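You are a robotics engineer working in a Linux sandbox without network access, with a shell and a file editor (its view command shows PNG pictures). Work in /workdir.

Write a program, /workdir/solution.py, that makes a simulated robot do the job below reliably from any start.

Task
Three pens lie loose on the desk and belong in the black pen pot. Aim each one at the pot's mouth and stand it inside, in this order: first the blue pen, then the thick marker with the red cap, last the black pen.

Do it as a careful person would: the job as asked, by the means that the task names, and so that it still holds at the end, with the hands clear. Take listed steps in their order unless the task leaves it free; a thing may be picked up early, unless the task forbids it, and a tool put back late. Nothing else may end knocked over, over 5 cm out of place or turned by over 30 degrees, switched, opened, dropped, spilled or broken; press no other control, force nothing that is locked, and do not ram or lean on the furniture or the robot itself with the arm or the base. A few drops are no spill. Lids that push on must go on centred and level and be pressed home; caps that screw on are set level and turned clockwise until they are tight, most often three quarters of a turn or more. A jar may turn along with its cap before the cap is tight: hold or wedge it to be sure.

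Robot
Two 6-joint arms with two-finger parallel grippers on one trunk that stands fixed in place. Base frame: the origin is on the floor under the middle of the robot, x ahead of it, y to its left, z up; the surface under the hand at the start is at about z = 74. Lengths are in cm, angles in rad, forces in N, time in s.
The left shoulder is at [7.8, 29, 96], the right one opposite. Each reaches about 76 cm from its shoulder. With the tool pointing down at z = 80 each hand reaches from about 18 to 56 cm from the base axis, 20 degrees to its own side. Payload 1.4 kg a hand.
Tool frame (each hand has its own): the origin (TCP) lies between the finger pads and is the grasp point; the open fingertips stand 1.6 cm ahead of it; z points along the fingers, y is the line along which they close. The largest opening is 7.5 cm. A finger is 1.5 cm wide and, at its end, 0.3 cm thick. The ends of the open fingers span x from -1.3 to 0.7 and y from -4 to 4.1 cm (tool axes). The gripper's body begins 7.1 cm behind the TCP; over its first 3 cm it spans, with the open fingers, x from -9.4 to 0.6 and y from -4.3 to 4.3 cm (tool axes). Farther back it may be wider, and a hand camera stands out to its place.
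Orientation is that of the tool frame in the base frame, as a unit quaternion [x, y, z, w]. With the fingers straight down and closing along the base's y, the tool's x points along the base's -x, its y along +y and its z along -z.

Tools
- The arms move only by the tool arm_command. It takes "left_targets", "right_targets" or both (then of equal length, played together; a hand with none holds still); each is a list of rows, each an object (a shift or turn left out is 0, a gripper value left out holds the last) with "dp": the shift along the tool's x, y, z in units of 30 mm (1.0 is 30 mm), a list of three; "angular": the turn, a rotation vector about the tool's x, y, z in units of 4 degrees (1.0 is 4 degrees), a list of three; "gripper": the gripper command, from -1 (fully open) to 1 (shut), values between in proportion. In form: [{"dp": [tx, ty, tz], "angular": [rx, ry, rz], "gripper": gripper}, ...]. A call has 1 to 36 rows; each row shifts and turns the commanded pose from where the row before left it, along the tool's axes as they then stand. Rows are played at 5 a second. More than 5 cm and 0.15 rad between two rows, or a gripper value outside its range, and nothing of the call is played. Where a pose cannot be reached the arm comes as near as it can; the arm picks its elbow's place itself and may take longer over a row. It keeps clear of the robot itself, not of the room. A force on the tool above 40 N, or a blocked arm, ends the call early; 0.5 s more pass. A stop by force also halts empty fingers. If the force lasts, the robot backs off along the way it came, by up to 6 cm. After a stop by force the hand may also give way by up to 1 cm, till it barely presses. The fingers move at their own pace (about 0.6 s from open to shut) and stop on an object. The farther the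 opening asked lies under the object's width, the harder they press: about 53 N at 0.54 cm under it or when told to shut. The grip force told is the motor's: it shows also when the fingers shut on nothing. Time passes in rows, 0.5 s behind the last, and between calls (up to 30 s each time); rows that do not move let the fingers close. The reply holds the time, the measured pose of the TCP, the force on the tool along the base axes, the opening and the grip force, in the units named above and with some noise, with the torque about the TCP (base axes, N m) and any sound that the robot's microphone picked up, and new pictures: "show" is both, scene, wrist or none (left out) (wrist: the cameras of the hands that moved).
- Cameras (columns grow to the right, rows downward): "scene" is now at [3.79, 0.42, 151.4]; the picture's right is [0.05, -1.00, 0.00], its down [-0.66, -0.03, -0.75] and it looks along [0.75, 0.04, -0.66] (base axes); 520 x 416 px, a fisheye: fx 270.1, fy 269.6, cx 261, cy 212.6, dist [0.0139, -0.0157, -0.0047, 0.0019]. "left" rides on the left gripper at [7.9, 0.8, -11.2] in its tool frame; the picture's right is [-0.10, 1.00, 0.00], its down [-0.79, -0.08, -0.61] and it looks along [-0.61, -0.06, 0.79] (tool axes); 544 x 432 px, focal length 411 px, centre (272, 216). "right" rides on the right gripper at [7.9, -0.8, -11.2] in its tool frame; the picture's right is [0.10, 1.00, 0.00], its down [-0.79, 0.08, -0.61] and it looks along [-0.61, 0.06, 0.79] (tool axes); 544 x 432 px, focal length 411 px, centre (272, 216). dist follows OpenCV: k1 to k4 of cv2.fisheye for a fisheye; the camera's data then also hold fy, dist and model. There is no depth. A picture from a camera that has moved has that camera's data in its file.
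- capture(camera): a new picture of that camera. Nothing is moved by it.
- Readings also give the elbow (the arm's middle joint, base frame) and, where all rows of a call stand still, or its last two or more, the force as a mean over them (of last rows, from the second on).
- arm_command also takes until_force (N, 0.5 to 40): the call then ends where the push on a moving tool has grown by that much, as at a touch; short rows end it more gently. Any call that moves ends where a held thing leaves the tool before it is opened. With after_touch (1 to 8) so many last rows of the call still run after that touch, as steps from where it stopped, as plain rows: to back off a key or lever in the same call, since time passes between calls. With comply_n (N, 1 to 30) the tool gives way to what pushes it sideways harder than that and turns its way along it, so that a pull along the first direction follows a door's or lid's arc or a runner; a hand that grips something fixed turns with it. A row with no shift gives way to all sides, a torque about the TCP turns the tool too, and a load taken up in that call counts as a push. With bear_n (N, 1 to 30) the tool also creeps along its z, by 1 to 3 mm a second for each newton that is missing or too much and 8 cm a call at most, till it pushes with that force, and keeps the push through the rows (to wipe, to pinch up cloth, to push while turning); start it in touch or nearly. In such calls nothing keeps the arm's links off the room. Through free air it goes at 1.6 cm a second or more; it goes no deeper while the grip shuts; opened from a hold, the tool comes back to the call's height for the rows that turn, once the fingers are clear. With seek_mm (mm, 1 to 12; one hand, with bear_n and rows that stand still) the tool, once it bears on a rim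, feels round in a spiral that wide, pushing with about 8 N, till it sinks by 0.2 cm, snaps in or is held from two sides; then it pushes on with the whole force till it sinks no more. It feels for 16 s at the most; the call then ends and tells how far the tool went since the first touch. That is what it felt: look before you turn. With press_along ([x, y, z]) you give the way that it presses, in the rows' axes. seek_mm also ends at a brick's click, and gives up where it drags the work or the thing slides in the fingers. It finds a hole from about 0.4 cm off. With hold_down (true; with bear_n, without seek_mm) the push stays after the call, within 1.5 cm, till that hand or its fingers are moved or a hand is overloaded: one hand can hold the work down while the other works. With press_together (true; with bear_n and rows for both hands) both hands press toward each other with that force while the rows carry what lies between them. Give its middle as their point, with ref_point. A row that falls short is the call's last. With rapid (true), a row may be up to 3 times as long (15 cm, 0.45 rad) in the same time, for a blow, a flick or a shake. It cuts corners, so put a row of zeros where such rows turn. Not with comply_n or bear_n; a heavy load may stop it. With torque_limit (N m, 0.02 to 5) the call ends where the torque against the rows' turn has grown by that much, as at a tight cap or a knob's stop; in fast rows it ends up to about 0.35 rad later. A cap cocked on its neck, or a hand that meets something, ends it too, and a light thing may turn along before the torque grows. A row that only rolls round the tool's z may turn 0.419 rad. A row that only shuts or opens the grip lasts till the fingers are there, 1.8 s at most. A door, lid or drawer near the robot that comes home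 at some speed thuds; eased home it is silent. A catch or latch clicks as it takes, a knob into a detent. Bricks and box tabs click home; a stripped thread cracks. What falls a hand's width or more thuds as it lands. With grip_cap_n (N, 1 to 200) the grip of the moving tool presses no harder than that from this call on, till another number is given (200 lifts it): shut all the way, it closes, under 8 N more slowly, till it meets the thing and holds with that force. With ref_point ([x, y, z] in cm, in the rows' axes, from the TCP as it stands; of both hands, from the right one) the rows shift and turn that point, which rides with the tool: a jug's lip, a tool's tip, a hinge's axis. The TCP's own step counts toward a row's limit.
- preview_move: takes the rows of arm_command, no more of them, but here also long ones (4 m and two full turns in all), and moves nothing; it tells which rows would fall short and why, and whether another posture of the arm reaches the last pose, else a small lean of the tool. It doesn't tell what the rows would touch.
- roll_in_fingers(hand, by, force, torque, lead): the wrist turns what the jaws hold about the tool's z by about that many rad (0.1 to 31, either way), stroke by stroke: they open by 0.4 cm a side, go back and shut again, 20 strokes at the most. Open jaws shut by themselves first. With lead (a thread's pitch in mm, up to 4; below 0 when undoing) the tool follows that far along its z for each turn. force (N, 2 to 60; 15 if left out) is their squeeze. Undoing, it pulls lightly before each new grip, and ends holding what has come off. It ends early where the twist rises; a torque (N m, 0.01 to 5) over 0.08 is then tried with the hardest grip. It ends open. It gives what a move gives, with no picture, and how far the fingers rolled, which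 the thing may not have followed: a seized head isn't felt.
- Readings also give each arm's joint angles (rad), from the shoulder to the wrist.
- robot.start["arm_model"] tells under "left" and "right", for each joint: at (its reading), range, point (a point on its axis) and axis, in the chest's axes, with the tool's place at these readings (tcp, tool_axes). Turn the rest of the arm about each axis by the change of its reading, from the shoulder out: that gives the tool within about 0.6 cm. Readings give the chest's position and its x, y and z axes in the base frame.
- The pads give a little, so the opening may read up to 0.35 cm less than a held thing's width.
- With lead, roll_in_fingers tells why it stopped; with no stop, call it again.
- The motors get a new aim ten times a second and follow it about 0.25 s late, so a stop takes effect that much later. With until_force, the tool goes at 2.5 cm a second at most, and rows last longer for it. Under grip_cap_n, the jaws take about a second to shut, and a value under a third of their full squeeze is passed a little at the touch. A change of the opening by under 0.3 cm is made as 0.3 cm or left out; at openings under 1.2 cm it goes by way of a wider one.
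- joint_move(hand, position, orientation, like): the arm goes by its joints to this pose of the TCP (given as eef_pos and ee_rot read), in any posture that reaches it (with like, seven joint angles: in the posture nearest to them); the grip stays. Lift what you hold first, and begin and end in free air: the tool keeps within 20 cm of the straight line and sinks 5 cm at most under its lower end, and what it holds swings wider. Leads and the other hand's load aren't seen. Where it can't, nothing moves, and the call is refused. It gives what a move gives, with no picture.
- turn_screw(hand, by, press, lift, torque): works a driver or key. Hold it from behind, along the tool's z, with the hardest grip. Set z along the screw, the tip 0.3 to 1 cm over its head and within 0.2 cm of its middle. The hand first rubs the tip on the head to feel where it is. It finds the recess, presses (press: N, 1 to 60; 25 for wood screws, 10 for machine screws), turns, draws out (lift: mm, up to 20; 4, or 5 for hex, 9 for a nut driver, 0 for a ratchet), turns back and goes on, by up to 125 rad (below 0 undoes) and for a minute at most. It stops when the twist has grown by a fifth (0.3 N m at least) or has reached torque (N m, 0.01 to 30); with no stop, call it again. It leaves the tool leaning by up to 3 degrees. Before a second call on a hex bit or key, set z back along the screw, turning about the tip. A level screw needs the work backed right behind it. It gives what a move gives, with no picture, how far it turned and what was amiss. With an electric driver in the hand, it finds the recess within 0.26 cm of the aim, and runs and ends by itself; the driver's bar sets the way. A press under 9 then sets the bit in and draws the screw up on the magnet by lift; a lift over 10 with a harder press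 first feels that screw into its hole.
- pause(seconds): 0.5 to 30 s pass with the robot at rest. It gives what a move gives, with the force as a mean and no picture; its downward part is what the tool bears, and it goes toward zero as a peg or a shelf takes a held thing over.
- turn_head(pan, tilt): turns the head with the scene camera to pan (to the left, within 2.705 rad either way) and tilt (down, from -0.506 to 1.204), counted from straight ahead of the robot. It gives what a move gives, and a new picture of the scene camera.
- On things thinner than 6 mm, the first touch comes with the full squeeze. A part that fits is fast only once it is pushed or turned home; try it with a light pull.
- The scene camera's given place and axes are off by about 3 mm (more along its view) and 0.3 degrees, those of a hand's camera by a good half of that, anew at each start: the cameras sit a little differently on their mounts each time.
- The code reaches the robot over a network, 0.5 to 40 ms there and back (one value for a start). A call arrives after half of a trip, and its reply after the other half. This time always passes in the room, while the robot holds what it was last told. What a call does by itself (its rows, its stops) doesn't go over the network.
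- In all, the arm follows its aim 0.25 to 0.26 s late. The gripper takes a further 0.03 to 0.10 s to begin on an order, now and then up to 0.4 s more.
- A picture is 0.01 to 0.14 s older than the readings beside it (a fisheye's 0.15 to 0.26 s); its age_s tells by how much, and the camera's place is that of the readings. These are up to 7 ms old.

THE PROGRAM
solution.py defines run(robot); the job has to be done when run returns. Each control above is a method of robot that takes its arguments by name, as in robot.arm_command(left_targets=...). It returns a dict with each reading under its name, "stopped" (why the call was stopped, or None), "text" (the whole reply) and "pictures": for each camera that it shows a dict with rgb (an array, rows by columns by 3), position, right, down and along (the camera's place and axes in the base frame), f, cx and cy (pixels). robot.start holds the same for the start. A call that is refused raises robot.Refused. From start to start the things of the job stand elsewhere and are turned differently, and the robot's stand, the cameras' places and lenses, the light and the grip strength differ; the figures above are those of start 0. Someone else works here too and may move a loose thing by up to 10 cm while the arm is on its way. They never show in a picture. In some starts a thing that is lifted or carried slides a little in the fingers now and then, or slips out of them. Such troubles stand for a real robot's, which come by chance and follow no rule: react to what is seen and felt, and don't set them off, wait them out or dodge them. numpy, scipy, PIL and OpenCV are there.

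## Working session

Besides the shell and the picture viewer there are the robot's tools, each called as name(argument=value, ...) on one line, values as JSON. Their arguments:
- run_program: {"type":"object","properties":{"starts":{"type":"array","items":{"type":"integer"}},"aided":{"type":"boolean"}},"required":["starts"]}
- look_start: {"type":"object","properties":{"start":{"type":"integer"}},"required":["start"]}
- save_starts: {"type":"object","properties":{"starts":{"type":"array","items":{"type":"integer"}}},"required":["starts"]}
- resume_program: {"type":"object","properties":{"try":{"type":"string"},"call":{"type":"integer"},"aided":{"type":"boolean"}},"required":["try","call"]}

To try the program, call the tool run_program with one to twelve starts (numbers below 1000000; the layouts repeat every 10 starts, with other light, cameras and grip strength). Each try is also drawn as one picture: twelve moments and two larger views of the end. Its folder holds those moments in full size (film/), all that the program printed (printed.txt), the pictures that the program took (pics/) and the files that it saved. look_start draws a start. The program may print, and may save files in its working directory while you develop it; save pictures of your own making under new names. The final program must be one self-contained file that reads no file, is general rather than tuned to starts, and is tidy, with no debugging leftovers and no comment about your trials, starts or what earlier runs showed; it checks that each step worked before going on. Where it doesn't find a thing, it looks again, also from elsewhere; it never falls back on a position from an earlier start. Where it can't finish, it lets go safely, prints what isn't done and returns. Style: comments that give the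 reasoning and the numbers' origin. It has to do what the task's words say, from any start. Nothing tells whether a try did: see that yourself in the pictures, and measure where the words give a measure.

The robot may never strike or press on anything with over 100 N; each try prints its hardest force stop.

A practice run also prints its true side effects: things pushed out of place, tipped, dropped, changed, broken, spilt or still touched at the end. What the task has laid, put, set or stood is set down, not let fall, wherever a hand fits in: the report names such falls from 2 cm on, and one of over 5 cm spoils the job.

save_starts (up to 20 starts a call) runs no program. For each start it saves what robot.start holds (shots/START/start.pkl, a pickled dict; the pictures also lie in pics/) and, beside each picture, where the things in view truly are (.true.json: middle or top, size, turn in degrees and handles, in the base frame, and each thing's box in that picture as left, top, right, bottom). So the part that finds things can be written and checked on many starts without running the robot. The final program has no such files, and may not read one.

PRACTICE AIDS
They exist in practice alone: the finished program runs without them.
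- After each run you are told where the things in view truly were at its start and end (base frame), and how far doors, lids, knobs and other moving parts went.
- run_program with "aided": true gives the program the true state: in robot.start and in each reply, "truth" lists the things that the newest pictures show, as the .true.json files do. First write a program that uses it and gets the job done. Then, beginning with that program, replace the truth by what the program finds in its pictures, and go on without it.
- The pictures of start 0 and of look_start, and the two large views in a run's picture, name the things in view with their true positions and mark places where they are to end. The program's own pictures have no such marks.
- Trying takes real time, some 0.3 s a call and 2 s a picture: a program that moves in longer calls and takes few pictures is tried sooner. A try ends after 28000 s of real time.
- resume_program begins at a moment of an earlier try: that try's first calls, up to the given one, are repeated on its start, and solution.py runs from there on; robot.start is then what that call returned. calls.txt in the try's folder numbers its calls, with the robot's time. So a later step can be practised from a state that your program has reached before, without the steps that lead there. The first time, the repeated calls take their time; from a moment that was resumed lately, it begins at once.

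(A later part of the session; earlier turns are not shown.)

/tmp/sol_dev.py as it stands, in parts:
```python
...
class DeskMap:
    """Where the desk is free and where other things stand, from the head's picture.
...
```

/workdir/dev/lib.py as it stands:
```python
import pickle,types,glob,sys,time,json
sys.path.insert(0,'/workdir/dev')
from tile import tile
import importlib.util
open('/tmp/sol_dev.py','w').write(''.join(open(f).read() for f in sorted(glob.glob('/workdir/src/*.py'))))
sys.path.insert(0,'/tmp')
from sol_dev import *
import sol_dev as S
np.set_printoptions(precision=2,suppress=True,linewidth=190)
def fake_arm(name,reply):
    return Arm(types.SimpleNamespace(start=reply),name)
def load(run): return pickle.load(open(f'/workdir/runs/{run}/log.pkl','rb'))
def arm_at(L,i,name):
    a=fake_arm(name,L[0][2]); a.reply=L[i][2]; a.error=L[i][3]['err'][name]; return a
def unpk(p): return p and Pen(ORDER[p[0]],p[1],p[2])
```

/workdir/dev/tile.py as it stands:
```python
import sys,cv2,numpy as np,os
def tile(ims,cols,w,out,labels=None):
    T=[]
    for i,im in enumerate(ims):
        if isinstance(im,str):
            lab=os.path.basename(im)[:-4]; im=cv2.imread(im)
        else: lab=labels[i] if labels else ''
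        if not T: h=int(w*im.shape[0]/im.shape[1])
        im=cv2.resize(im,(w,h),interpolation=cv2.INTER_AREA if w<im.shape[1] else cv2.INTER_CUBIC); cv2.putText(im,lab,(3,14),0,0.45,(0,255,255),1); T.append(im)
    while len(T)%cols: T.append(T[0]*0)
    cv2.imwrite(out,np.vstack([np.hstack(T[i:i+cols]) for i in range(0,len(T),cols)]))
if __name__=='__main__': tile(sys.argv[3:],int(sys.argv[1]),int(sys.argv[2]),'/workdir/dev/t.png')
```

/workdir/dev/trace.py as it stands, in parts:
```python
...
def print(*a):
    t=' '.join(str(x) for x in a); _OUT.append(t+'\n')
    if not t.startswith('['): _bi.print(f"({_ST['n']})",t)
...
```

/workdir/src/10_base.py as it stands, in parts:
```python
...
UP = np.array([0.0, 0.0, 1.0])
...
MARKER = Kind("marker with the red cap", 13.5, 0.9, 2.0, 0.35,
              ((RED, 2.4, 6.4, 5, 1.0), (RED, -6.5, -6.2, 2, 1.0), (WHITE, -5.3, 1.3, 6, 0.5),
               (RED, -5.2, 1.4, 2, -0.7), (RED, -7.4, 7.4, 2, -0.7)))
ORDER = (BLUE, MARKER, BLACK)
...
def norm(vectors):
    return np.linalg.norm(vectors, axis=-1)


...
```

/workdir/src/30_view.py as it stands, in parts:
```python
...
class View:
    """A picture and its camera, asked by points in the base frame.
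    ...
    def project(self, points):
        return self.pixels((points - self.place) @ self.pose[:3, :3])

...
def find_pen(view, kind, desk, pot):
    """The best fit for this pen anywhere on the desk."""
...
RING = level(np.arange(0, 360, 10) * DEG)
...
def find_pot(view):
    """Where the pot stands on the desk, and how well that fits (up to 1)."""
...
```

```bash
cd /workdir; for s in 1 7 10 11 12 13 14 15 16 17 18 19; do echo "=== $s"; grep -E "find_pen |Looking|Not done|All three" runs/007_start$s/trace.txt | cut -c1-130 | head -24; done
```

```text
=== 1
[4 t6] find_pen  -> <blue  [ 55.4  -12.07  74.5 ] [-0.32 -0.95  0.  ] s0.71> 
[4 t6] find_pen  -> <marke [ 66.79 -10.35  74.9 ] [ 0.97 -0.23  0.  ] s0.74> 
[4 t6] find_pen  -> <black [58.94 14.71 74.5 ] [ 1.   -0.09  0.  ] s0.75> 
[47 t86] find_pen  -> <blue  [48.21 -0.54 74.5 ] [-0.14 -0.99  0.  ] s0.87> 
[47 t86] find_pen  -> <marke [ 66.73 -10.34  74.9 ] [ 0.97 -0.23  0.  ] s0.75> 
[47 t86] find_pen  -> <black [58.94 14.71 74.5 ] [-1.    0.08  0.  ] s0.76> 
[110 t170] find_pen  -> <blue  [58.88 14.75 74.5 ] [-1.    0.01  0.  ] s0.35> 
[110 t170] find_pen  -> <marke [ 66.8  -10.31  74.9 ] [ 0.97 -0.23  0.  ] s0.75> 
[110 t170] find_pen  -> <black [59.   14.71 74.5 ] [-1.    0.08  0.  ] s0.75> 
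[135 t212] find_pen  -> <blue  [58.88 14.71 74.5 ] [ 1.   -0.01  0.  ] s0.35> 
[135 t212] find_pen  -> <marke [39.57 18.81 74.9 ] [0.49 0.87 0.  ] s0.83> 
[135 t212] find_pen  -> <black [58.94 14.71 74.5 ] [ 1.   -0.08  0.  ] s0.75> 
Looking again: the marker with the red cap did not go into the pot.
[218 t325] find_pen  -> <blue  [58.88 14.75 74.5 ] [ 1.   -0.01  0.  ] s0.35> 
[218 t325] find_pen  -> <marke [39.   20.63 74.9 ] [ 0.49 -0.87  0.  ] s0.81> 
[218 t325] find_pen  -> <black [59.   14.71 74.5 ] [-1.    0.08  0.  ] s0.75> 
[279 t404] find_pen  -> <blue  [73.17 -5.33 74.5 ] [ 0.82 -0.57  0.  ] s0.65> 
[279 t404] find_pen  -> <marke [76.04  1.45 74.9 ] [-0.92 -0.4   0.  ] s0.43> 
[279 t404] find_pen  -> <black [58.94 14.71 74.5 ] [ 1.   -0.08  0.  ] s0.75> 
Looking again: the blue pen is out of reach.
[280 t404] find_pen  -> <blue  [70.52 -3.49 74.5 ] [-0.81  0.58  0.  ] s0.65> 
[280 t404] find_pen  -> <marke [76.25  1.34 74.9 ] [-0.92 -0.38  0.  ] s0.45> 
[280 t404] find_pen  -> <black [58.94 14.71 74.5 ] [-1.    0.08  0.  ] s0.75> 
Looking again: the blue pen is out of reach.
=== 7
[4 t6] find_pen  -> <blue  [ 44.45 -10.01  74.5 ] [-0.01 -1.    0.  ] s0.78> 
[4 t6] find_pen  -> <marke [ 54.11 -10.75  74.9 ] [0.97 0.24 0.  ] s0.77> 
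[4 t6] find_pen  -> <black [42.32 14.89 74.5 ] [-0.14  0.99  0.  ] s0.85> 
Looking again: the blue pen is no longer where it was seen.
[33 t73] find_pen  -> <blue  [37.54 -6.3  74.5 ] [-0.1 -1.   0. ] s0.82> 
[33 t73] find_pen  -> <marke [ 54.11 -10.75  74.9 ] [0.97 0.24 0.  ] s0.76> 
[33 t73] find_pen  -> <black [42.32 14.89 74.5 ] [ 0.14 -0.99  0.  ] s0.85> 
[87 t145] find_pen  -> <blue  [42.32 14.89 74.5 ] [ 0.14 -0.99  0.  ] s0.36> 
[87 t145] find_pen  -> <marke [ 54.11 -10.75  74.9 ] [0.97 0.23 0.  ] s0.77> 
[87 t145] find_pen  -> <black [42.32 14.89 74.5 ] [ 0.14 -0.99  0.  ] s0.85> 
[106 t180] find_pen  -> <blue  [42.32 14.89 74.5 ] [ 0.13 -0.99  0.  ] s0.37> 
[106 t180] find_pen  -> <marke [33.77 11.54 74.9 ] [0.18 0.98 0.  ] s0.81> 
[106 t180] find_pen  -> <black [42.32 14.89 74.5 ] [ 0.14 -0.99  0.  ] s0.86> 
[159 t250] find_pen  -> <blue  [42.32 14.89 74.5 ] [-0.14  0.99  0.  ] s0.36> 
[159 t250] find_pen  -> <marke [51.7  -0.13 74.9 ] [-0.99  0.15  0.  ] s0.49> 
[159 t250] find_pen  -> <black [42.32 14.95 74.5 ] [-0.15  0.99  0.  ] s0.85> 
Looking again: the marker with the red cap is no longer where it was seen.
[163 t261] find_pen  -> <blue  [42.32 14.89 74.5 ] [-0.14  0.99  0.  ] s0.37> 
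[163 t261] find_pen  -> <marke [43.01  1.97 74.9 ] [ 0.96 -0.28  0.  ] s0.45> 
[163 t261] find_pen  -> <black [42.32 14.89 74.5 ] [ 0.14 -0.99  0.  ] s0.86> 
Looking again: the marker with the red cap is no longer where it was seen.
[170 t285] find_pen  -> <blue  [42.32 14.89 74.5 ] [-0.14  0.99  0.  ] s0.37> 
[170 t285] find_pen  -> <marke [51.73 -0.35 74.9 ] [-0.97  0.23  0.  ] s0.55> 
[170 t285] find_pen  -> <black [42.32 14.89 74.5 ] [-0.14  0.99  0.  ] s0.86> 
=== 10
[4 t6] find_pen  -> <blue  [50.79 -5.   74.5 ] [-0.03 -1.    0.  ] s0.77> 
[4 t6] find_pen  -> <marke [60.77 -7.09 74.9 ] [-0.12  0.99  0.  ] s0.75> 
[4 t6] find_pen  -> <black [50.62 16.87 74.5 ] [ 0.96 -0.27  0.  ] s0.87> 
[98 t154] find_pen  -> <blue  [50.7  16.89 74.5 ] [-0.96  0.27  0.  ] s0.37> 
[98 t154] find_pen  -> <marke [60.77 -7.13 74.9 ] [-0.12  0.99  0.  ] s0.76> 
[98 t154] find_pen  -> <black [50.7  16.89 74.5 ] [-0.96  0.27  0.  ] s0.87> 
[123 t194] find_pen  -> <blue  [50.52 16.95 74.5 ] [ 0.96 -0.29  0.  ] s0.37> 
[123 t194] find_pen  -> <marke [42.5  -0.75 74.9 ] [-0.52  0.86  0.  ] s0.80> 
[123 t194] find_pen  -> <black [50.7  16.89 74.5 ] [ 0.96 -0.27  0.  ] s0.87> 
[180 t271] find_pen  -> <blue  [50.7  16.89 74.5 ] [ 0.96 -0.27  0.  ] s0.37> 
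[180 t271] find_pen  -> <marke [68.6   7.67 74.9 ] [-1.   -0.08  0.  ] s0.29> 
[180 t271] find_pen  -> <black [50.7  16.89 74.5 ] [ 0.96 -0.27  0.  ] s0.86> 
[205 t309] find_pen  -> <blue  [41.51  0.05 74.5 ] [-0.74  0.67  0.  ] s0.37> 
[205 t309] find_pen  -> <marke [68.74  8.1  74.9 ] [-0.99 -0.16  0.  ] s0.29> 
[205 t309] find_pen  -> <black [41.51  0.05 74.5 ] [-0.74  0.67  0.  ] s0.86> 
[257 t385] find_pen  -> <blue  [ 75.36 -35.52  74.5 ] [ 0.86 -0.51  0.  ] s0.26> 
[257 t385] find_pen  -> <marke [68.59  7.97 74.9 ] [-0.99 -0.13  0.  ] s0.29> 
[257 t385] find_pen  -> <black [75.43 -1.94 74.5 ] [-0.29 -0.96  0.  ] s0.47> 
All three pens stand in the pot.
=== 11
[4 t6] find_pen  -> <blue  [ 55.02 -11.87  74.5 ] [-0.3  -0.95  0.  ] s0.67> 
[4 t6] find_pen  -> <marke [66.26 -9.96 74.9 ] [ 0.98 -0.21  0.  ] s0.73> 
[4 t6] find_pen  -> <black [58.26 14.77 74.5 ] [ 1.   -0.05  0.  ] s0.75> 
[47 t88] find_pen  -> <blue  [48.38 -0.32 74.5 ] [-0.2  -0.98  0.  ] s0.80> 
[47 t88] find_pen  -> <marke [66.27 -9.93 74.9 ] [ 0.98 -0.21  0.  ] s0.70> 
[47 t88] find_pen  -> <black [58.26 14.77 74.5 ] [-1.    0.05  0.  ] s0.77> 
[113 t174] find_pen  -> <blue  [58.33 14.85 74.5 ] [-1.    0.02  0.  ] s0.34> 
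[113 t174] find_pen  -> <marke [66.27 -9.93 74.9 ] [ 0.98 -0.21  0.  ] s0.70> 
[113 t174] find_pen  -> <black [58.33 14.85 74.5 ] [-1.    0.02  0.  ] s0.75> 
Looking again: the fingers did not close on the marker with the red cap.
[129 t201] find_pen  -> <blue  [58.28 14.85 74.5 ] [-1.    0.02  0.  ] s0.33> 
[129 t201] find_pen  -> <marke [66.53 -9.37 74.9 ] [ 0.98 -0.21  0.  ] s0.74> 
[129 t201] find_pen  -> <black [58.28 14.85 74.5 ] [-1.    0.02  0.  ] s0.72> 
[152 t241] find_pen  -> <blue  [58.26 14.81 74.5 ] [ 1.   -0.02  0.  ] s0.34> 
[152 t241] find_pen  -> <marke [39.36 19.5  74.9 ] [0.52 0.86 0.  ] s0.79> 
[152 t241] find_pen  -> <black [58.26 14.81 74.5 ] [ 1.   -0.02  0.  ] s0.75> 
[205 t312] find_pen  -> <blue  [58.26 14.81 74.5 ] [-1.    0.02  0.  ] s0.34> 
[205 t312] find_pen  -> <marke [70.96 -3.47 74.9 ] [0.98 0.2  0.  ] s0.43> 
[205 t312] find_pen  -> <black [58.26 14.81 74.5 ] [ 1.   -0.02  0.  ] s0.75> 
Looking again: the marker with the red cap is no longer where it was seen.
[209 t324] find_pen  -> <blue  [58.26 14.81 74.5 ] [ 1.   -0.02  0.  ] s0.34> 
[209 t324] find_pen  -> <marke [69.36  0.38 74.9 ] [0.84 0.55 0.  ] s0.41> 
[209 t324] find_pen  -> <black [58.26 14.77 74.5 ] [ 1.   -0.05  0.  ] s0.74> 
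Looking again: the marker with the red cap is no longer where it was seen.
=== 12
[4 t6] find_pen  -> <blue  [48.24 -9.46 74.5 ] [-0.91  0.41  0.  ] s0.83> 
[4 t6] find_pen  -> <marke [ 59.29 -13.    74.9 ] [ 0.01 -1.    0.  ] s0.72> 
[4 t6] find_pen  -> <black [50.93 14.79 74.5 ] [-0.04 -1.    0.  ] s0.83> 
[53 t90] find_pen  -> <blue  [44.58 -8.13 74.5 ] [-0.76  0.64  0.  ] s0.83> 
[53 t90] find_pen  -> <marke [ 59.29 -13.06  74.9 ] [-0. -1.  0.] s0.70> 
[53 t90] find_pen  -> <black [50.93 14.79 74.5 ] [0.04 1.   0.  ] s0.83> 
[110 t169] find_pen  -> <blue  [50.89 14.79 74.5 ] [-0.05 -1.    0.  ] s0.35> 
[110 t169] find_pen  -> <marke [ 59.25 -13.06  74.9 ] [-0.01 -1.    0.  ] s0.72> 
[110 t169] find_pen  -> <black [50.89 14.79 74.5 ] [-0.05 -1.    0.  ] s0.82> 
[135 t209] find_pen  -> <blue  [50.93 14.72 74.5 ] [-0.04 -1.    0.  ] s0.36> 
[135 t209] find_pen  -> <marke [34.9  12.47 74.9 ] [ 0.49 -0.87  0.  ] s0.77> 
[135 t209] find_pen  -> <black [50.93 14.72 74.5 ] [-0.04 -1.    0.  ] s0.83> 
Looking again: the right arm stopped (stopped in row 5 (right hand): the held thing left the tool; the commanded pose is now the m
Looking again: the marker with the red cap slipped out of the fingers.
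[173 t275] find_pen  -> <blue  [51.11 14.51 74.5 ] [0.02 1.   0.  ] s0.36> 
[173 t275] find_pen  -> <marke [44.76 12.33 74.9 ] [ 0.35 -0.94  0.  ] s0.83> 
[173 t275] find_pen  -> <black [51.11 14.57 74.5 ] [0.03 1.   0.  ] s0.84> 
Looking again: the left arm stopped (stopped in row 7 (left hand): the held thing left the tool; the commanded pose is now the mea
Looking again: the marker with the red cap slipped out of the fingers.
[191 t302] find_pen  -> <blue  [51.08 14.45 74.5 ] [-0.03 -1.    0.  ] s0.36> 
[191 t302] find_pen  -> <marke [43.48 12.93 74.9 ] [ 0.33 -0.94  0.  ] s0.80> 
[191 t302] find_pen  -> <black [51.08 14.45 74.5 ] [-0.03 -1.    0.  ] s0.84> 
[217 t339] find_pen  -> <blue  [51.11 14.57 74.5 ] [0.01 1.   0.  ] s0.36> 
[217 t339] find_pen  -> <marke [39.24  4.81 74.9 ] [-0.14 -0.99  0.  ] s0.77> 
=== 13
[4 t5] find_pen  -> <blue  [ 50.39 -15.55  74.5 ] [-0.01 -1.    0.  ] s0.81> 
[4 t5] find_pen  -> <marke [ 59.76 -15.33  74.9 ] [-0.85 -0.53  0.  ] s0.73> 
[4 t5] find_pen  -> <black [47.62  8.8  74.5 ] [0.35 0.94 0.  ] s0.84> 
[89 t138] find_pen  -> <blue  [47.54  8.78 74.5 ] [-0.38 -0.93  0.  ] s0.36> 
[89 t138] find_pen  -> <marke [ 59.7  -15.36  74.9 ] [-0.85 -0.53  0.  ] s0.74> 
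[89 t138] find_pen  -> <black [47.54  8.78 74.5 ] [-0.37 -0.93  0.  ] s0.84> 
[111 t175] find_pen  -> <blue  [47.54  8.78 74.5 ] [0.37 0.93 0.  ] s0.36> 
[111 t175] find_pen  -> <marke [39.04 14.9  74.9 ] [-0.48 -0.88  0.  ] s0.80> 
[111 t175] find_pen  -> <black [47.54  8.7  74.5 ] [-0.37 -0.93  0.  ] s0.84> 
[223 t310] find_pen  -> <blue  [47.54  8.7  74.5 ] [-0.37 -0.93  0.  ] s0.36> 
[223 t310] find_pen  -> <marke [58.39 -6.58 74.9 ] [1.   0.08 0.  ] s0.34> 
[223 t310] find_pen  -> <black [47.54  8.7  74.5 ] [-0.37 -0.93  0.  ] s0.84> 
Looking again: the black pen did not go into the pot.
[297 t424] find_pen  -> <blue  [36.39 23.73 74.5 ] [-0.75  0.66  0.  ] s0.38> 
[297 t424] find_pen  -> <marke [58.62 -6.44 74.9 ] [1.   0.07 0.  ] s0.32> 
[297 t424] find_pen  -> <black [36.45 23.73 74.5 ] [ 0.75 -0.66  0.  ] s0.84> 
[360 t514] find_pen  -> <blue  [ 75.84 -47.34  74.5 ] [ 0.85 -0.53  0.  ] s0.25> 
[360 t514] find_pen  -> <marke [56.63 -6.88 74.9 ] [ 1.   -0.05  0.  ] s0.36> 
[360 t514] find_pen  -> <black [ 75.09 -46.89  74.5 ] [-0.86  0.51  0.  ] s0.43> 
Looking again: the marker with the red cap is no longer where it was seen.
[364 t525] find_pen  -> <blue  [ 75.84 -47.34  74.5 ] [ 0.85 -0.53  0.  ] s0.26> 
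[364 t525] find_pen  -> <marke [56.14 -7.14 74.9 ] [ 1.   -0.02  0.  ] s0.35> 
[364 t525] find_pen  -> <black [ 74.94 -46.78  74.5 ] [-0.85  0.53  0.  ] s0.45> 
Looking again: the marker with the red cap is no longer where it was seen.
=== 14
[4 t6] find_pen  -> <blue  [ 55.65 -10.26  74.5 ] [-0.04 -1.    0.  ] s0.70> 
[4 t6] find_pen  -> <marke [ 65.49 -11.8   74.9 ] [ 0.96 -0.28  0.  ] s0.72> 
[4 t6] find_pen  -> <black [55.75 12.65 74.5 ] [ 0.94 -0.33  0.  ] s0.82> 
[87 t138] find_pen  -> <blue  [55.69 12.67 74.5 ] [-0.95  0.32  0.  ] s0.35> 
[87 t138] find_pen  -> <marke [ 65.42 -11.82  74.9 ] [ 0.96 -0.28  0.  ] s0.72> 
[87 t138] find_pen  -> <black [55.69 12.67 74.5 ] [-0.94  0.33  0.  ] s0.83> 
[109 t175] find_pen  -> <blue  [55.69 12.67 74.5 ] [ 0.94 -0.33  0.  ] s0.35> 
[109 t175] find_pen  -> <marke [42.15 19.42 74.9 ] [0.76 0.65 0.  ] s0.81> 
[109 t175] find_pen  -> <black [55.7  12.71 74.5 ] [ 0.94 -0.33  0.  ] s0.82> 
[161 t243] find_pen  -> <blue  [55.69 12.67 74.5 ] [ 0.94 -0.33  0.  ] s0.35> 
[161 t243] find_pen  -> <marke [68.22  1.87 74.9 ] [-0.96 -0.28  0.  ] s0.40> 
[161 t243] find_pen  -> <black [55.62 12.66 74.5 ] [ 0.94 -0.33  0.  ] s0.82> 
Looking again: the marker with the red cap is no longer where it was seen.
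[165 t255] find_pen  -> <blue  [55.69 12.67 74.5 ] [ 0.94 -0.33  0.  ] s0.35> 
[165 t255] find_pen  -> <marke [69.28  3.62 74.9 ] [-0.93 -0.38  0.  ] s0.43> 
[165 t255] find_pen  -> <black [55.69 12.67 74.5 ] [ 0.94 -0.33  0.  ] s0.82> 
Looking again: the marker with the red cap is no longer where it was seen.
[169 t266] find_pen  -> <blue  [55.63 12.69 74.5 ] [ 0.95 -0.32  0.  ] s0.35> 
[169 t266] find_pen  -> <marke [69.24  7.64 74.9 ] [-0.62 -0.78  0.  ] s0.39> 
[169 t266] find_pen  -> <black [55.63 12.69 74.5 ] [ 0.95 -0.32  0.  ] s0.82> 
Looking again: the marker with the red cap is out of reach.
[170 t266] find_pen  -> <blue  [55.62 12.66 74.5 ] [ 0.94 -0.33  0.  ] s0.35> 
[170 t266] find_pen  -> <marke [70.51  5.94 74.9 ] [-0.92 -0.38  0.  ] s0.46> 
[170 t266] find_pen  -> <black [55.62 12.66 74.5 ] [ 0.94 -0.33  0.  ] s0.82> 
=== 15
[4 t6] find_pen  -> <blue  [42.6  -2.08 74.5 ] [0.01 1.   0.  ] s0.80> 
[4 t6] find_pen  -> <marke [53.17 -3.98 74.9 ] [0.98 0.19 0.  ] s0.84> 
[4 t6] find_pen  -> <black [49.86 19.36 74.5 ] [1.   0.07 0.  ] s0.82> 
Looking again: the blue pen is no longer where it was seen.
[33 t75] find_pen  -> <blue  [43.73  5.27 74.5 ] [0.02 1.   0.  ] s0.87> 
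[33 t75] find_pen  -> <marke [53.17 -3.98 74.9 ] [0.98 0.19 0.  ] s0.86> 
[33 t75] find_pen  -> <black [49.93 19.44 74.5 ] [-1.   -0.03  0.  ] s0.81> 
[90 t151] find_pen  -> <blue  [49.93 19.44 74.5 ] [-1.   -0.03  0.  ] s0.37> 
[90 t151] find_pen  -> <marke [53.17 -3.98 74.9 ] [0.98 0.2  0.  ] s0.85> 
[90 t151] find_pen  -> <black [49.86 19.36 74.5 ] [-1.   -0.07  0.  ] s0.83> 
[114 t191] find_pen  -> <blue  [49.93 19.44 74.5 ] [-1.   -0.03  0.  ] s0.37> 
[114 t191] find_pen  -> <marke [33.64 15.23 74.9 ] [0.16 0.99 0.  ] s0.86> 
[114 t191] find_pen  -> <black [49.86 19.36 74.5 ] [-1.   -0.07  0.  ] s0.82> 
[177 t276] find_pen  -> <blue  [49.93 19.44 74.5 ] [1.   0.03 0.  ] s0.37> 
[177 t276] find_pen  -> <marke [63.21  6.89 74.9 ] [-0.99 -0.1   0.  ] s0.47> 
[177 t276] find_pen  -> <black [49.86 19.36 74.5 ] [1.   0.07 0.  ] s0.81> 
Looking again: the marker with the red cap is no longer where it was seen.
[181 t287] find_pen  -> <blue  [49.93 19.44 74.5 ] [-1.   -0.04  0.  ] s0.37> 
[181 t287] find_pen  -> <marke [63.19  7.   74.9 ] [-0.99 -0.15  0.  ] s0.44> 
[181 t287] find_pen  -> <black [49.86 19.36 74.5 ] [-1.   -0.07  0.  ] s0.81> 
Looking again: the marker with the red cap is no longer where it was seen.
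[186 t301] find_pen  -> <blue  [49.93 19.44 74.5 ] [1.   0.03 0.  ] s0.37> 
[186 t301] find_pen  -> <marke [53.74  6.89 74.9 ] [ 0.99 -0.14  0.  ] s0.46> 
[186 t301] find_pen  -> <black [49.86 19.36 74.5 ] [-1.   -0.07  0.  ] s0.81> 
=== 16
[4 t6] find_pen  -> <blue  [48.18 -9.83 74.5 ] [ 0.78 -0.62  0.  ] s0.85> 
[4 t6] find_pen  -> <marke [ 59.81 -13.78  74.9 ] [0.08 1.   0.  ] s0.71> 
[4 t6] find_pen  -> <black [49.23 13.25 74.5 ] [1.   0.07 0.  ] s0.87> 
[77 t124] find_pen  -> <blue  [63.72  3.07 74.5 ] [0.96 0.29 0.  ] s0.66> 
[77 t124] find_pen  -> <marke [ 59.89 -13.79  74.9 ] [0.08 1.   0.  ] s0.67> 
[77 t124] find_pen  -> <black [49.29 13.26 74.5 ] [1.   0.08 0.  ] s0.87> 
Looking again: the blue pen is no longer where it was seen.
[81 t136] find_pen  -> <blue  [64.17  3.1  74.5 ] [0.96 0.28 0.  ] s0.65> 
[81 t136] find_pen  -> <marke [ 59.82 -13.72  74.9 ] [0.07 1.   0.  ] s0.71> 
[81 t136] find_pen  -> <black [49.23 13.25 74.5 ] [-1.   -0.07  0.  ] s0.88> 
Looking again: the blue pen lies too awkwardly for this grip.
[89 t154] find_pen  -> <blue  [49.04 13.23 74.5 ] [1.   0.08 0.  ] s0.37> 
[89 t154] find_pen  -> <marke [ 59.81 -13.85  74.9 ] [0.07 1.   0.  ] s0.71> 
[89 t154] find_pen  -> <black [49.04 13.23 74.5 ] [1.   0.08 0.  ] s0.87> 
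[96 t172] find_pen  -> <blue  [49.04 13.23 74.5 ] [-1.   -0.08  0.  ] s0.38> 
[96 t172] find_pen  -> <marke [ 59.89 -13.79  74.9 ] [0.05 1.   0.  ] s0.70> 
[96 t172] find_pen  -> <black [49.23 13.25 74.5 ] [1.   0.07 0.  ] s0.88> 
[117 t209] find_pen  -> <blue  [65.22  2.59 74.5 ] [0.95 0.3  0.  ] s0.70> 
[117 t209] find_pen  -> <marke [45.17 -7.81 74.9 ] [-0.48  0.88  0.  ] s0.78> 
[117 t209] find_pen  -> <black [49.23 13.25 74.5 ] [1.   0.07 0.  ] s0.87> 
Looking again: the blue pen is no longer where it was seen.
[121 t221] find_pen  -> <blue  [65.08  2.61 74.5 ] [0.95 0.32 0.  ] s0.69> 
[121 t221] find_pen  -> <marke [45.27 -7.83 74.9 ] [-0.49  0.87  0.  ] s0.76> 
[121 t221] find_pen  -> <black [49.23 13.25 74.5 ] [1.   0.07 0.  ] s0.88> 
=== 17
[4 t6] find_pen  -> <blue  [45.73 -9.46 74.5 ] [-0.01 -1.    0.  ] s0.80> 
[4 t6] find_pen  -> <marke [ 55.28 -10.21  74.9 ] [0.97 0.23 0.  ] s0.75> 
[4 t6] find_pen  -> <black [43.64 15.43 74.5 ] [ 0.16 -0.99  0.  ] s0.81> 
[76 t123] find_pen  -> <blue  [43.7  15.32 74.5 ] [-0.16  0.99  0.  ] s0.35> 
[76 t123] find_pen  -> <marke [ 55.33 -10.23  74.9 ] [0.97 0.23 0.  ] s0.75> 
[76 t123] find_pen  -> <black [43.64 15.43 74.5 ] [ 0.17 -0.99  0.  ] s0.81> 
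[96 t158] find_pen  -> <blue  [43.69 15.38 74.5 ] [ 0.17 -0.99  0.  ] s0.35> 
[96 t158] find_pen  -> <marke [33.5  11.74 74.9 ] [0.17 0.99 0.  ] s0.79> 
[96 t158] find_pen  -> <black [43.65 15.37 74.5 ] [-0.18  0.98  0.  ] s0.81> 
[148 t228] find_pen  -> <blue  [43.69 15.38 74.5 ] [-0.17  0.99  0.  ] s0.35> 
[148 t228] find_pen  -> <marke [57.27  2.28 74.9 ] [-0.87  0.49  0.  ] s0.28> 
[148 t228] find_pen  -> <black [43.76 15.39 74.5 ] [-0.16  0.99  0.  ] s0.81> 
[201 t303] find_pen  -> <blue  [ 69.18 -39.86  74.5 ] [-0.87  0.5   0.  ] s0.24> 
[201 t303] find_pen  -> <marke [57.43  3.63 74.9 ] [-0.99  0.11  0.  ] s0.28> 
[201 t303] find_pen  -> <black [69.8  -8.54 74.5 ] [0.01 1.   0.  ] s0.43> 
All three pens stand in the pot.
=== 18
[4 t6] find_pen  -> <blue  [ 50.6 -14.6  74.5] [-0.01 -1.    0.  ] s0.79> 
[4 t6] find_pen  -> <marke [ 58.48 -17.11  74.9 ] [-0.26 -0.97  0.  ] s0.68> 
[4 t6] find_pen  -> <black [47.68  8.02 74.5 ] [ 0.54 -0.84  0.  ] s0.88> 
[76 t123] find_pen  -> <blue  [47.71  8.04 74.5 ] [ 0.54 -0.84  0.  ] s0.38> 
[76 t123] find_pen  -> <marke [ 58.51 -17.18  74.9 ] [-0.25 -0.97  0.  ] s0.67> 
[76 t123] find_pen  -> <black [47.71  8.04 74.5 ] [ 0.54 -0.84  0.  ] s0.88> 
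[155 t225] find_pen  -> <blue  [47.68  8.02 74.5 ] [ 0.54 -0.84  0.  ] s0.37> 
[155 t225] find_pen  -> <marke [68.   -4.57 74.9 ] [-1.    0.07  0.  ] s0.45> 
[155 t225] find_pen  -> <black [47.68  8.02 74.5 ] [ 0.54 -0.84  0.  ] s0.87> 
Looking again: the marker with the red cap is no longer where it was seen.
[159 t237] find_pen  -> <blue  [47.68  8.02 74.5 ] [-0.54  0.84  0.  ] s0.37> 
[159 t237] find_pen  -> <marke [68.13 -4.54 74.9 ] [-1.    0.06  0.  ] s0.45> 
[159 t237] find_pen  -> <black [47.68  8.02 74.5 ] [-0.54  0.84  0.  ] s0.87> 
Looking again: the marker with the red cap is no longer where it was seen.
[164 t251] find_pen  -> <blue  [47.71  7.96 74.5 ] [-0.54  0.84  0.  ] s0.37> 
[164 t251] find_pen  -> <marke [68.   -4.57 74.9 ] [-1.    0.06  0.  ] s0.45> 
[164 t251] find_pen  -> <black [47.68  8.02 74.5 ] [-0.54  0.84  0.  ] s0.87> 
Looking again: the marker with the red cap is no longer where it was seen.
[168 t263] find_pen  -> <blue  [47.68  8.02 74.5 ] [ 0.55 -0.84  0.  ] s0.37> 
[168 t263] find_pen  -> <marke [68.   -4.53 74.9 ] [-1.    0.05  0.  ] s0.45> 
[168 t263] find_pen  -> <black [47.68  8.02 74.5 ] [ 0.55 -0.84  0.  ] s0.87> 
Looking again: the marker with the red cap is no longer where it was seen.
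[172 t274] find_pen  -> <blue  [47.71  8.04 74.5 ] [ 0.54 -0.84  0.  ] s0.37> 
[172 t274] find_pen  -> <marke [68.   -4.57 74.9 ] [-1.    0.07  0.  ] s0.45> 
=== 19
[4 t6] find_pen  -> <blue  [ 49.76 -10.84  74.5 ] [ 0.79 -0.61  0.  ] s0.84> 
[4 t6] find_pen  -> <marke [ 59.25 -14.14  74.9 ] [ 0.01 -1.    0.  ] s0.76> 
[4 t6] find_pen  -> <black [48.28 12.72 74.5 ] [-0.01  1.    0.  ] s0.88> 
[75 t120] find_pen  -> <blue  [63.83  2.95 74.5 ] [-0.94 -0.33  0.  ] s0.51> 
[75 t120] find_pen  -> <marke [ 59.18 -14.08  74.9 ] [ 0.01 -1.    0.  ] s0.73> 
[75 t120] find_pen  -> <black [48.28 12.72 74.5 ] [ 0.01 -1.    0.  ] s0.87> 
Looking again: the blue pen is no longer where it was seen.
[79 t133] find_pen  -> <blue  [48.28 12.79 74.5 ] [ 0.01 -1.    0.  ] s0.38> 
[79 t133] find_pen  -> <marke [ 59.29 -14.14  74.9 ] [ 0.01 -1.    0.  ] s0.72> 
[79 t133] find_pen  -> <black [48.28 12.79 74.5 ] [ 0.01 -1.    0.  ] s0.88> 
[86 t151] find_pen  -> <blue  [63.2   2.66 74.5 ] [-0.94 -0.34  0.  ] s0.54> 
[86 t151] find_pen  -> <marke [ 59.14 -14.08  74.9 ] [ 0.02 -1.    0.  ] s0.74> 
[86 t151] find_pen  -> <black [48.28 12.81 74.5 ] [-0.01  1.    0.  ] s0.87> 
Looking again: the blue pen is no longer where it was seen.
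[90 t164] find_pen  -> <blue  [48.28 12.79 74.5 ] [ 0.01 -1.    0.  ] s0.38> 
[90 t164] find_pen  -> <marke [ 59.25 -14.08  74.9 ] [ 0.03 -1.    0.  ] s0.70> 
[90 t164] find_pen  -> <black [48.28 12.79 74.5 ] [ 0.01 -1.    0.  ] s0.88> 
[97 t182] find_pen  -> <blue  [63.29  2.82 74.5 ] [-0.93 -0.38  0.  ] s0.48> 
[97 t182] find_pen  -> <marke [ 59.21 -14.08  74.9 ] [ 0.03 -1.    0.  ] s0.72> 
[97 t182] find_pen  -> <black [48.28 12.72 74.5 ] [ 0.01 -1.    0.  ] s0.87> 
Looking again: the blue pen is no longer where it was seen.
[101 t195] find_pen  -> <blue  [48.28 12.72 74.5 ] [ 0.01 -1.    0.  ] s0.37> 
[101 t195] find_pen  -> <marke [ 59.18 -14.14  74.9 ] [ 0.02 -1.    0.  ] s0.71> 
[101 t195] find_pen  -> <black [48.28 12.79 74.5 ] [ 0.01 -1.    0.  ] s0.87> 
```

```bash
cd /workdir; cat > dev/e20.py <<'E'
from lib import *
def hull(pot):
    return np.concatenate([pot+r*RING+h*UP for r,h in ((4.0,0),(5.4,12),(4.2,14.6))])
for run in sorted(glob.glob('runs/007_*'))+sorted(glob.glob('runs/006_*')):
    L=load(run[5:]); done=0
    for i,(n,k,r,st) in enumerate(L):
        if n!='capture': continue
        if done>8: break
        done+=1
        view=View(r['pictures']['scene']); pot,s=find_pot(view)
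        if s<0.36: continue
        desk=DeskMap(view)
        a=[find_pen(view,kd,desk,pot) for kd in ORDER]
        m=np.zeros(view.cues.shape[:2],np.uint8); cv2.fillConvexPoly(m,cv2.convexHull(view.project(hull(pot)).round().astype(np.int32)),1)
        view.cues[m>0]=np.nan
        b=[find_pen(view,kd,desk,pot) for kd in ORDER]
        T=[t for t in r['truth'] if t['name'] in('pen','marker pen') and t['centre'][2]<76]
        def ok(p): return any(norm(t['centre']-p.centre)<2.5 and (t['name']=='pen')==(p.kind is not MARKER) for t in T)
        print(run[5:],i,' '.join(f"{p.kind.name[:5]} {p.score:.2f}{'T' if ok(p) else 'f'}->{q.score:.2f}{'T' if ok(q) else 'f'}{'!' if (q.score>q.kind.found)!=(ok(p) and p.score>p.kind.found) else ' '}" for p,q in zip(a,b)),flush=True)
E
time python3 dev/e20.py > dev/e20.txt; grep -c . dev/e20.txt; grep '!' dev/e20.txt; awk '$2<6' dev/e20.txt
```

```text
139
007_start1 4 blue  0.71T->0.71T  marke 0.74T->0.74T  black 0.75T->0.75T 
007_start10 4 blue  0.77T->0.77T  marke 0.75T->0.75T  black 0.87T->0.87T 
007_start11 4 blue  0.67T->0.67T  marke 0.73T->0.73T  black 0.75T->0.75T 
007_start12 4 blue  0.83T->0.83T  marke 0.72T->0.72T  black 0.83T->0.83T 
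007_start13 4 blue  0.81T->0.81T  marke 0.73T->0.61T  black 0.84T->0.84T 
007_start14 4 blue  0.70T->0.69T  marke 0.72T->0.72T  black 0.82T->0.82T 
007_start15 4 blue  0.80T->0.80T  marke 0.84T->0.84T  black 0.82T->0.82T 
007_start16 4 blue  0.85T->0.85T  marke 0.71T->0.71T  black 0.87T->0.87T 
007_start17 4 blue  0.80T->0.80T  marke 0.75T->0.75T  black 0.81T->0.81T 
007_start18 4 blue  0.79T->0.78T  marke 0.68T->0.62T  black 0.88T->0.88T 
007_start19 4 blue  0.84T->0.84T  marke 0.76T->0.76T  black 0.88T->0.88T 
007_start7 4 blue  0.78T->0.77T  marke 0.77T->0.77T  black 0.85T->0.85T 
006_start1 4 blue  0.73T->0.73T  marke 0.75T->0.75T  black 0.79T->0.79T 
006_start10 4 blue  0.83T->0.82T  marke 0.75T->0.75T  black 0.86T->0.86T 
006_start2 4 blue  0.82T->0.82T  marke 0.70T->0.70T  black 0.87T->0.87T 
006_start3 4 blue  0.74T->0.73T  marke 0.63T->0.55T  black 0.84T->0.84T 
006_start4 4 blue  0.84T->0.83T  marke 0.77T->0.77T  black 0.87T->0.87T 
006_start5 4 blue  0.88T->0.88T  marke 0.85T->0.85T  black 0.81T->0.81T 
006_start6 4 blue  0.81T->0.81T  marke 0.69T->0.69T  black 0.88T->0.88T 
006_start7 4 blue  0.83T->0.82T  marke 0.76T->0.76T  black 0.82T->0.82T 
006_start8 4 blue  0.76T->0.75T  marke 0.68T->0.64T  black 0.86T->0.86T 
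006_start9 4 blue  0.85T->0.85T  marke 0.77T->0.77T  black 0.90T->0.90T 
real	6m37.220s
user	6m16.389s
sys	0m19.270s
```

```bash
cd /workdir; sed -n '/^\[135 /,/^\[279 /p' runs/007_start1/trace.txt | grep -v -E "find_pen|find_pot" | cut -c1-260
```

```text
[135 t212] plan_entry right@[ 26.29 -31.92 100.11] w7.49 -> <entry [62.68 -0.37 74.3 ] b56 l-2 c1.39> 
[135 t212] plan_entry left@[ 26.14  31.88 100.07] w7.49 -> <entry [62.27 -0.37 74.3 ] b-44 l4 c1.14> 
[135 t212] plan_grip  -> <grip left flip3 al-4.8 t15 l0 c0.17> 
[135 t212] plan_grip  -> <grip left flip3 al0.0 t0 l0 c0.18> 
[137 t218] sight_pot  -> [  2.6  -13.64  46.4 ] 0.60 
[137 t218] sight right@[ 54.2  -22.21 101.41] w7.49 ->   [-1.1   0.57 -0.37  3.08 -2.26 -3.32  1.21 -0.02 -0.28]
[139] refine <marke [39.31 18.88 74.9 ] [0.46 0.89 0.  ] s0.78> moved [-0.26  0.07  0.  ] 1.9 deg
[139 t223] plan_grip  -> <grip left flip3 al-4.8 t15 l0 c0.03> 
[142] refine <marke [39.39 19.05 74.9 ] [0.46 0.89 0.  ] s0.78> moved [0.09 0.17 0.  ] 0.0 deg
[148 t232] feel_way left@[41.79 23.47 75.91] w3.8 -> -0.18 
[150 t236] pick  ->  left@[40.59 23.52 79.41] w1.72 <marke [4.47 0.   2.05] [-0.97  0.   -0.26] s0.78>
[150 t236] plan_entry left@[40.59 23.52 79.41] w1.72 -> <entry [62.27 -0.37 74.3 ] b-44 l4 c1.27> 
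[152 t243] sight_pot  -> [  2.59 -13.74  46.3 ] 0.60 
[152 t243] find_held  -> <marke [ 3.28 -0.31  6.09] [-0.67  0.   -0.74] s0.58> was <marke [4.47 0.   2.05] [-0.97  0.   -0.26] s0.78>| est [66.1  -4.15 97.75] tilt 62 true-est [ 0.    0.75 -0.15] yaw 140.0 tilt 108 z [91.1, 104.1] pot [63.33 -1.85]
[152 t243] plan_entry left@[ 62.96  -0.74 102.9 ] w1.68 -> <entry [62.93 -1.45 74.3 ] b-29 l-8 c3.55> 
[155 t247] sight_pot  -> [  2.58 -13.74  46.23] 0.60 
[155 t247] find_held  -> <marke [ 3.22 -0.13  6.42] [-0.68  0.   -0.73] s0.56> was <marke [ 3.28 -0.31  6.09] [-0.67  0.   -0.74] s0.58>| est [60.34  0.05 97.73] tilt 83 true-est [-0.44  0.55  0.37] yaw 162.0 tilt 95 z [91.2, 104.9] pot [63.41 -1.78]
[159 t253] sight_pot  -> [  2.57 -13.75  46.24] 0.60 
[159 t253] find_held  -> <marke [ 3.48 -0.31  6.43] [-0.68  0.   -0.73] s0.63> was <marke [ 3.22 -0.13  6.42] [-0.68  0.   -0.73] s0.56>| est [60.68 -0.3  92.27] tilt 81 true-est [-0.28  0.6   0.33] yaw 156.0 tilt 97 z [85.7, 99.5] pot [63.42 -1.8 ]
[160 t254] feel_way left@[58.41  1.32 98.86] w1.68 -> -4.16 
[160 t254] lower_in left@[58.41  1.32 98.86] w1.68 -> <marke [ 3.48 -0.31  6.43] [-0.68  0.   -0.73] s0.63> False 
[162 t256] sight_pot  -> [  2.54 -13.77  46.22] 0.60 
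[162 t256] find_held  -> <marke [ 2.93 -0.    6.41] [-0.58  0.   -0.81] s0.56> was <marke [ 3.48 -0.31  6.43] [-0.68  0.   -0.73] s0.63>| est [61.34 -0.45 97.48] tilt 72 true-est [-0.64  0.45  0.02] yaw 155.0 tilt 98 z [90.7, 104.4] pot [63.42 -1.81]
[162 t256] plan_entry left@[ 58.38   1.2  103.65] w1.68 -> <entry [63.02 -3.01 74.3 ] b-29 l-14 c6.66> 
[166 t261] sight_pot  -> [  2.54 -13.79  46.21] 0.60 
[166 t261] find_held  -> <marke [ 2.87 -0.    6.46] [-0.59  0.   -0.8 ] s0.58> was <marke [ 2.93 -0.    6.41] [-0.58  0.   -0.81] s0.56>| est [57.83 -0.15 97.96] tilt 77 true-est [-0.73  0.45  0.04] yaw 158.0 tilt 95 z [91.2, 104.9] pot [63.42 -1.83]
[170 t266] sight_pot  -> [  2.53 -13.82  46.22] 0.58 
[170 t266] find_held  -> <marke [ 3.02 -0.19  6.36] [-0.6  0.  -0.8] s0.59> was <marke [ 2.87 -0.    6.46] [-0.59  0.   -0.8 ] s0.58>| est [58.93 -1.07 91.48] tilt 77 true-est [-0.53  0.57  0.12] yaw 156.0 tilt 96 z [84.7, 98.5] pot [63.45 -1.89]
[171 t268] feel_way left@[56.54  0.48 97.8 ] w1.68 -> -3.71 
[171 t268] lower_in left@[56.54  0.48 97.8 ] w1.68 -> <marke [ 3.02 -0.19  6.36] [-0.6  0.  -0.8] s0.59> False 
[173 t270] sight_pot  -> [  2.53 -13.8   46.19] 0.61 
[173 t270] find_held  -> <marke [ 2.86 -0.19  6.51] [-0.62  0.   -0.78] s0.60> was <marke [ 3.02 -0.19  6.36] [-0.6  0.  -0.8] s0.59>| est [59.31 -1.14 96.04] tilt 78 true-est [-0.71  0.54  0.16] yaw 156.0 tilt 96 z [89.3, 103.1] pot [63.48 -1.88]
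[173 t270] plan_entry left@[ 56.59   0.59 102.38] w1.68 -> <entry [65.88 -3.08 74.3 ] b-44 l-14 c5.29> 
[176 t274] sight_pot  -> [  2.51 -13.81  46.2 ] 0.60 
[176 t274] find_held  -> <marke [2.77 0.06 6.51] [-0.59  0.   -0.81] s0.56> was <marke [ 2.86 -0.19  6.51] [-0.62  0.   -0.78] s0.60>| est [61.76  1.04 97.92] tilt 74 true-est [-0.86  0.46  0.08] yaw 140.0 tilt 97 z [91.1, 104.9] pot [63.48 -1.88]
[179 t278] sight_pot  -> [  2.51 -13.79  46.15] 0.60 
[179 t278] find_held  -> <marke [ 3.27 -0.13  6.47] [-0.68  0.   -0.73] s0.63> was <marke [2.77 0.06 6.51] [-0.59  0.   -0.81] s0.56>| est [62.5  -0.02 91.5 ] tilt 83 true-est [-0.3   0.62  0.3 ] yaw 142.0 tilt 96 z [85.0, 98.7] pot [63.43 -1.77]
[181 t280] feel_way left@[60.63  2.15 96.63] w1.68 -> -2.53 
[181 t280] lower_in left@[60.63  2.15 96.63] w1.68 -> <marke [ 3.27 -0.13  6.47] [-0.68  0.   -0.73] s0.63> False 
[183 t282] sight_pot  -> [  2.5  -13.79  46.14] 0.60 
[183 t282] find_held  -> <marke [ 3.28 -0.    6.5 ] [-0.69  0.   -0.72] s0.63> was <marke [ 3.27 -0.13  6.47] [-0.68  0.   -0.73] s0.63>| est [62.75 -0.01 93.42] tilt 83 true-est [-0.45  0.61  0.38] yaw 143.0 tilt 96 z [86.9, 100.6] pot [63.43 -1.8 ]
[183 t282] plan_entry left@[ 60.63   2.01 100.08] w1.68 -> <entry [65.83 -3.8  74.3 ] b-44 l-14 c5.52> 
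[186 t286] sight_pot  -> [  2.47 -13.8   46.13] 0.60 
[186 t286] find_held  -> <marke [2.99 0.06 6.46] [-0.6  0.  -0.8] s0.59> was <marke [ 3.28 -0.    6.5 ] [-0.69  0.   -0.72] s0.63>| est [61.7   0.26 98.15] tilt 69 true-est [-0.8   0.34 -0.05] yaw 139.0 tilt 101 z [91.2, 104.9] pot [63.44 -1.8 ]
[190 t292] sight_pot  -> [  2.47 -13.8   46.14] 0.58 
[190 t292] find_held  -> <marke [ 3.31 -0.19  6.28] [-0.66  0.   -0.75] s0.67> was <marke [2.99 0.06 6.46] [-0.6  0.  -0.8] s0.59>| est [62.26 -0.68 91.62] tilt 80 true-est [-0.16  0.58  0.28] yaw 141.0 tilt 96 z [85.0, 98.8] pot [63.5  -1.73]
[198 t298] feel_way left@[61.15  1.05 94.26] w1.68 -> -0.12 
[199 t299] sight_pot  -> [  2.43 -13.79  46.09] 0.57 
[199 t299] find_held  -> <marke [ 3.61 -0.    6.47] [-0.63  0.   -0.78] s0.57> was <marke [ 3.31 -0.19  6.28] [-0.66  0.   -0.75] s0.67>| est [63.11 -0.85 87.38] tilt 78 true-est [-0.31  0.45  0.62] yaw 141.0 tilt 96 z [81.1, 94.9] pot [63.47 -1.69]
[205 t304] feel_way left@[62.17 -0.26 90.53] w1.68 -> -2.93 
[205 t304] lower_in left@[62.17 -0.26 90.53] w1.68 -> <marke [ 3.61 -0.    6.47] [-0.63  0.   -0.78] s0.57> False 
Looking again: the marker with the red cap did not go into the pot.
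[207 t307] plan_entry left@[62.17 -0.26 90.53] w1.68 -> <entry [62.22 -0.35 74.3 ] b-44 l4 c1.14> 
[207 t307] plan_entry right@[ 26.14 -31.84 100.07] w7.49 -> <entry [62.62 -0.35 74.3 ] b56 l-2 c1.39> 
[207 t307] plan_lay_down left@[62.17 -0.26 90.53] w1.68 -> [41.42 15.8  75.73] 
[213 t317] feel_way left@[41.13 15.93 76.24] w1.72 -> -0.51 
[218 t325] plan_entry right@[ 26.14 -31.84 100.07] w7.49 -> <entry [62.68 -0.37 74.3 ] b56 l-2 c1.39> 
[218 t325] plan_entry left@[ 26.15  31.97 100.09] w7.49 -> <entry [62.27 -0.37 74.3 ] b-44 l4 c1.14> 
[218 t325] plan_grip  -> <grip left flip3 al-4.8 t15 l0 c0.16> 
[218 t325] plan_grip  -> <grip left flip3 al0.0 t0 l0 c0.14> 
[220 t331] sight_pot  -> [  2.38 -13.64  46.45] 0.60 
[220 t331] sight right@[ 54.05 -22.16 101.43] w7.49 ->   [-1.11  0.63 -0.45  3.11 -2.3  -3.27  1.19 -0.03 -0.28]
[222] refine <marke [38.35 20.4  74.9 ] [ 0.51 -0.86  0.  ] s0.78> moved [-0.65 -0.22  0.  ] 1.1 deg
[222 t336] plan_grip  -> <grip left flip3 al-4.8 t15 l0 c0.03> 
[225] refine <marke [38.32 20.46 74.9 ] [ 0.49 -0.87  0.  ] s0.77> moved [-0.03  0.05  0.  ] -0.7 deg
[231 t345] feel_way left@[40.88 16.07 75.96] w3.7 -> -0.23 
[233 t349] pick  ->  left@[39.98 16.41 79.16] w1.72 <marke [4.63 0.   2.1 ] [-0.97  0.   -0.26] s0.77>
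[233 t349] plan_entry left@[39.98 16.41 79.16] w1.72 -> <entry [62.27 -0.37 74.3 ] b-44 l4 c1.11> 
[235 t354] sight_pot  -> [  2.39 -13.76  46.31] 0.60 
[235 t354] find_held  -> <marke [ 5.57 -0.19  3.64] [-0.95  0.   -0.31] s0.67> was <marke [4.63 0.   2.1 ] [-0.97  0.   -0.26] s0.77>| est [63.89 -2.73 97.22] tilt 89 true-est [-0.29  0.43  0.28] yaw 172.0 tilt 90 z [90.7, 104.3] pot [63.45 -1.69]
[235 t354] plan_entry left@[ 62.82  -1.47 103.67] w1.72 -> <entry [62.25 -0.49 74.3 ] b-44 l4 c1.09> 
[238 t358] sight_pot  -> [  2.39 -13.76  46.31] 0.60 
[238 t358] find_held  -> <marke [ 5.34 -0.25  3.77] [-0.95  0.   -0.3 ] s0.65> was <marke [ 5.57 -0.19  3.64] [-0.95  0.   -0.31] s0.67>| est [63.52 -1.79 98.12] tilt 85 true-est [-0.42  0.49  0.38] yaw -95.0 tilt 88 z [91.7, 105.2] pot [63.46 -1.74]
[242 t363] sight_pot  -> [  2.38 -13.78  46.28] 0.59 
[242 t363] find_held  -> <marke [ 5.29 -0.44  3.85] [-0.95  0.   -0.33] s0.63> was <marke [ 5.34 -0.25  3.77] [-0.95  0.   -0.3 ] s0.65>| est [63.05 -1.47 91.95] tilt 88 true-est [-0.35  0.77  0.15] yaw -122.0 tilt 89 z [85.3, 98.9] pot [63.46 -1.75]
[243 t364] feel_way left@[62.27 -0.05 98.47] w1.72 -> -4.08 
[243 t364] lower_in left@[62.27 -0.05 98.47] w1.72 -> <marke [ 5.29 -0.44  3.85] [-0.95  0.   -0.33] s0.63> False 
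[245 t366] sight_pot  -> [  2.35 -13.77  46.21] 0.60 
[245 t366] find_held  -> <marke [ 5.35 -0.13  4.08] [-0.93  0.   -0.37] s0.64> was <marke [ 5.29 -0.44  3.85] [-0.95  0.   -0.33] s0.63>| est [63.57 -1.45 95.44] tilt 90 true-est [-0.67  0.65  0.36] yaw -129.0 tilt 89 z [89.0, 102.5] pot [63.47 -1.77]
[245 t366] plan_entry left@[ 62.3   -0.07 101.9 ] w1.72 -> <entry [61.87 -1.37 74.3 ] b-44 l-2 c3.11> 
[248 t370] sight_pot  -> [  2.36 -13.79  46.26] 0.60 
[248 t370] find_held  -> <marke [5.71 0.12 3.84] [-0.96  0.   -0.29] s0.60> was <marke [ 5.35 -0.13  4.08] [-0.93  0.   -0.37] s0.64>| est [61.14 -0.29 97.7 ] tilt 87 true-est [-0.54  0.39  0.5 ] yaw 178.0 tilt 90 z [91.5, 105.0] pot [63.47 -1.78]
[251 t374] sight_pot  -> [  2.37 -13.81  46.34] 0.57 
[251 t374] find_held  -> <marke [5.54 0.19 3.95] [-0.92  0.   -0.38] s0.61> was <marke [5.71 0.12 3.84] [-0.96  0.   -0.29] s0.60>| est [61.54 -1.09 92.02] tilt 82 true-est [-0.74  0.59  0.08] yaw 146.0 tilt 92 z [85.3, 99.0] pot [63.57 -1.68]
[258 t380] feel_way left@[60.1   0.05 94.74] w1.72 -> -0.13 
[259 t380] sight_pot  -> [  2.36 -13.77  46.25] 0.56 
[259 t380] find_held  -> <marke [5.43 0.12 3.7 ] [-0.92  0.   -0.39] s0.52> was <marke [5.54 0.19 3.95] [-0.92  0.   -0.38] s0.61>| est [61.71 -1.38 88.53] tilt 82 true-est [-0.51  0.58 -0.03] yaw 146.0 tilt 92 z [81.6, 95.3] pot [63.49 -1.85]
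[272 t390] feel_way left@[60.62 -0.32 87.26] w1.72 -> 0.19 
[272 t390] lower_in left@[60.62 -0.32 87.26] w1.72 -> <marke [5.43 0.12 3.7 ] [-0.92  0.   -0.39] s0.52> True 
[277 t399] sight_pot  -> [  1.96 -13.99  46.03] 0.53 
[277 t399] sight right@[ 54.15 -22.03 101.41] w7.49 ->   [-1.04  0.68 -0.54  3.19 -2.4  -3.1   1.25 -0.13 -0.26]
[277 t399] find_standing  -> <blue  [64.22 -2.6  80.24] [-0.08  0.54 -0.84] s0.54> | est [64.22 -2.6  80.24] tilt 57 true-est [-0.22  0.3  -0.04] yaw 96.0 tilt 62 z [74.0, 86.5]
[277 t399] find_standing  -> <marke [61.91 -1.01 80.95] [-0.06  0.17  0.98] s0.55> | est [61.91 -1.01 80.95] tilt 80 true-est [-0.41  0.21  0.15] yaw 139.0 tilt 96 z [74.3, 88.0]
```

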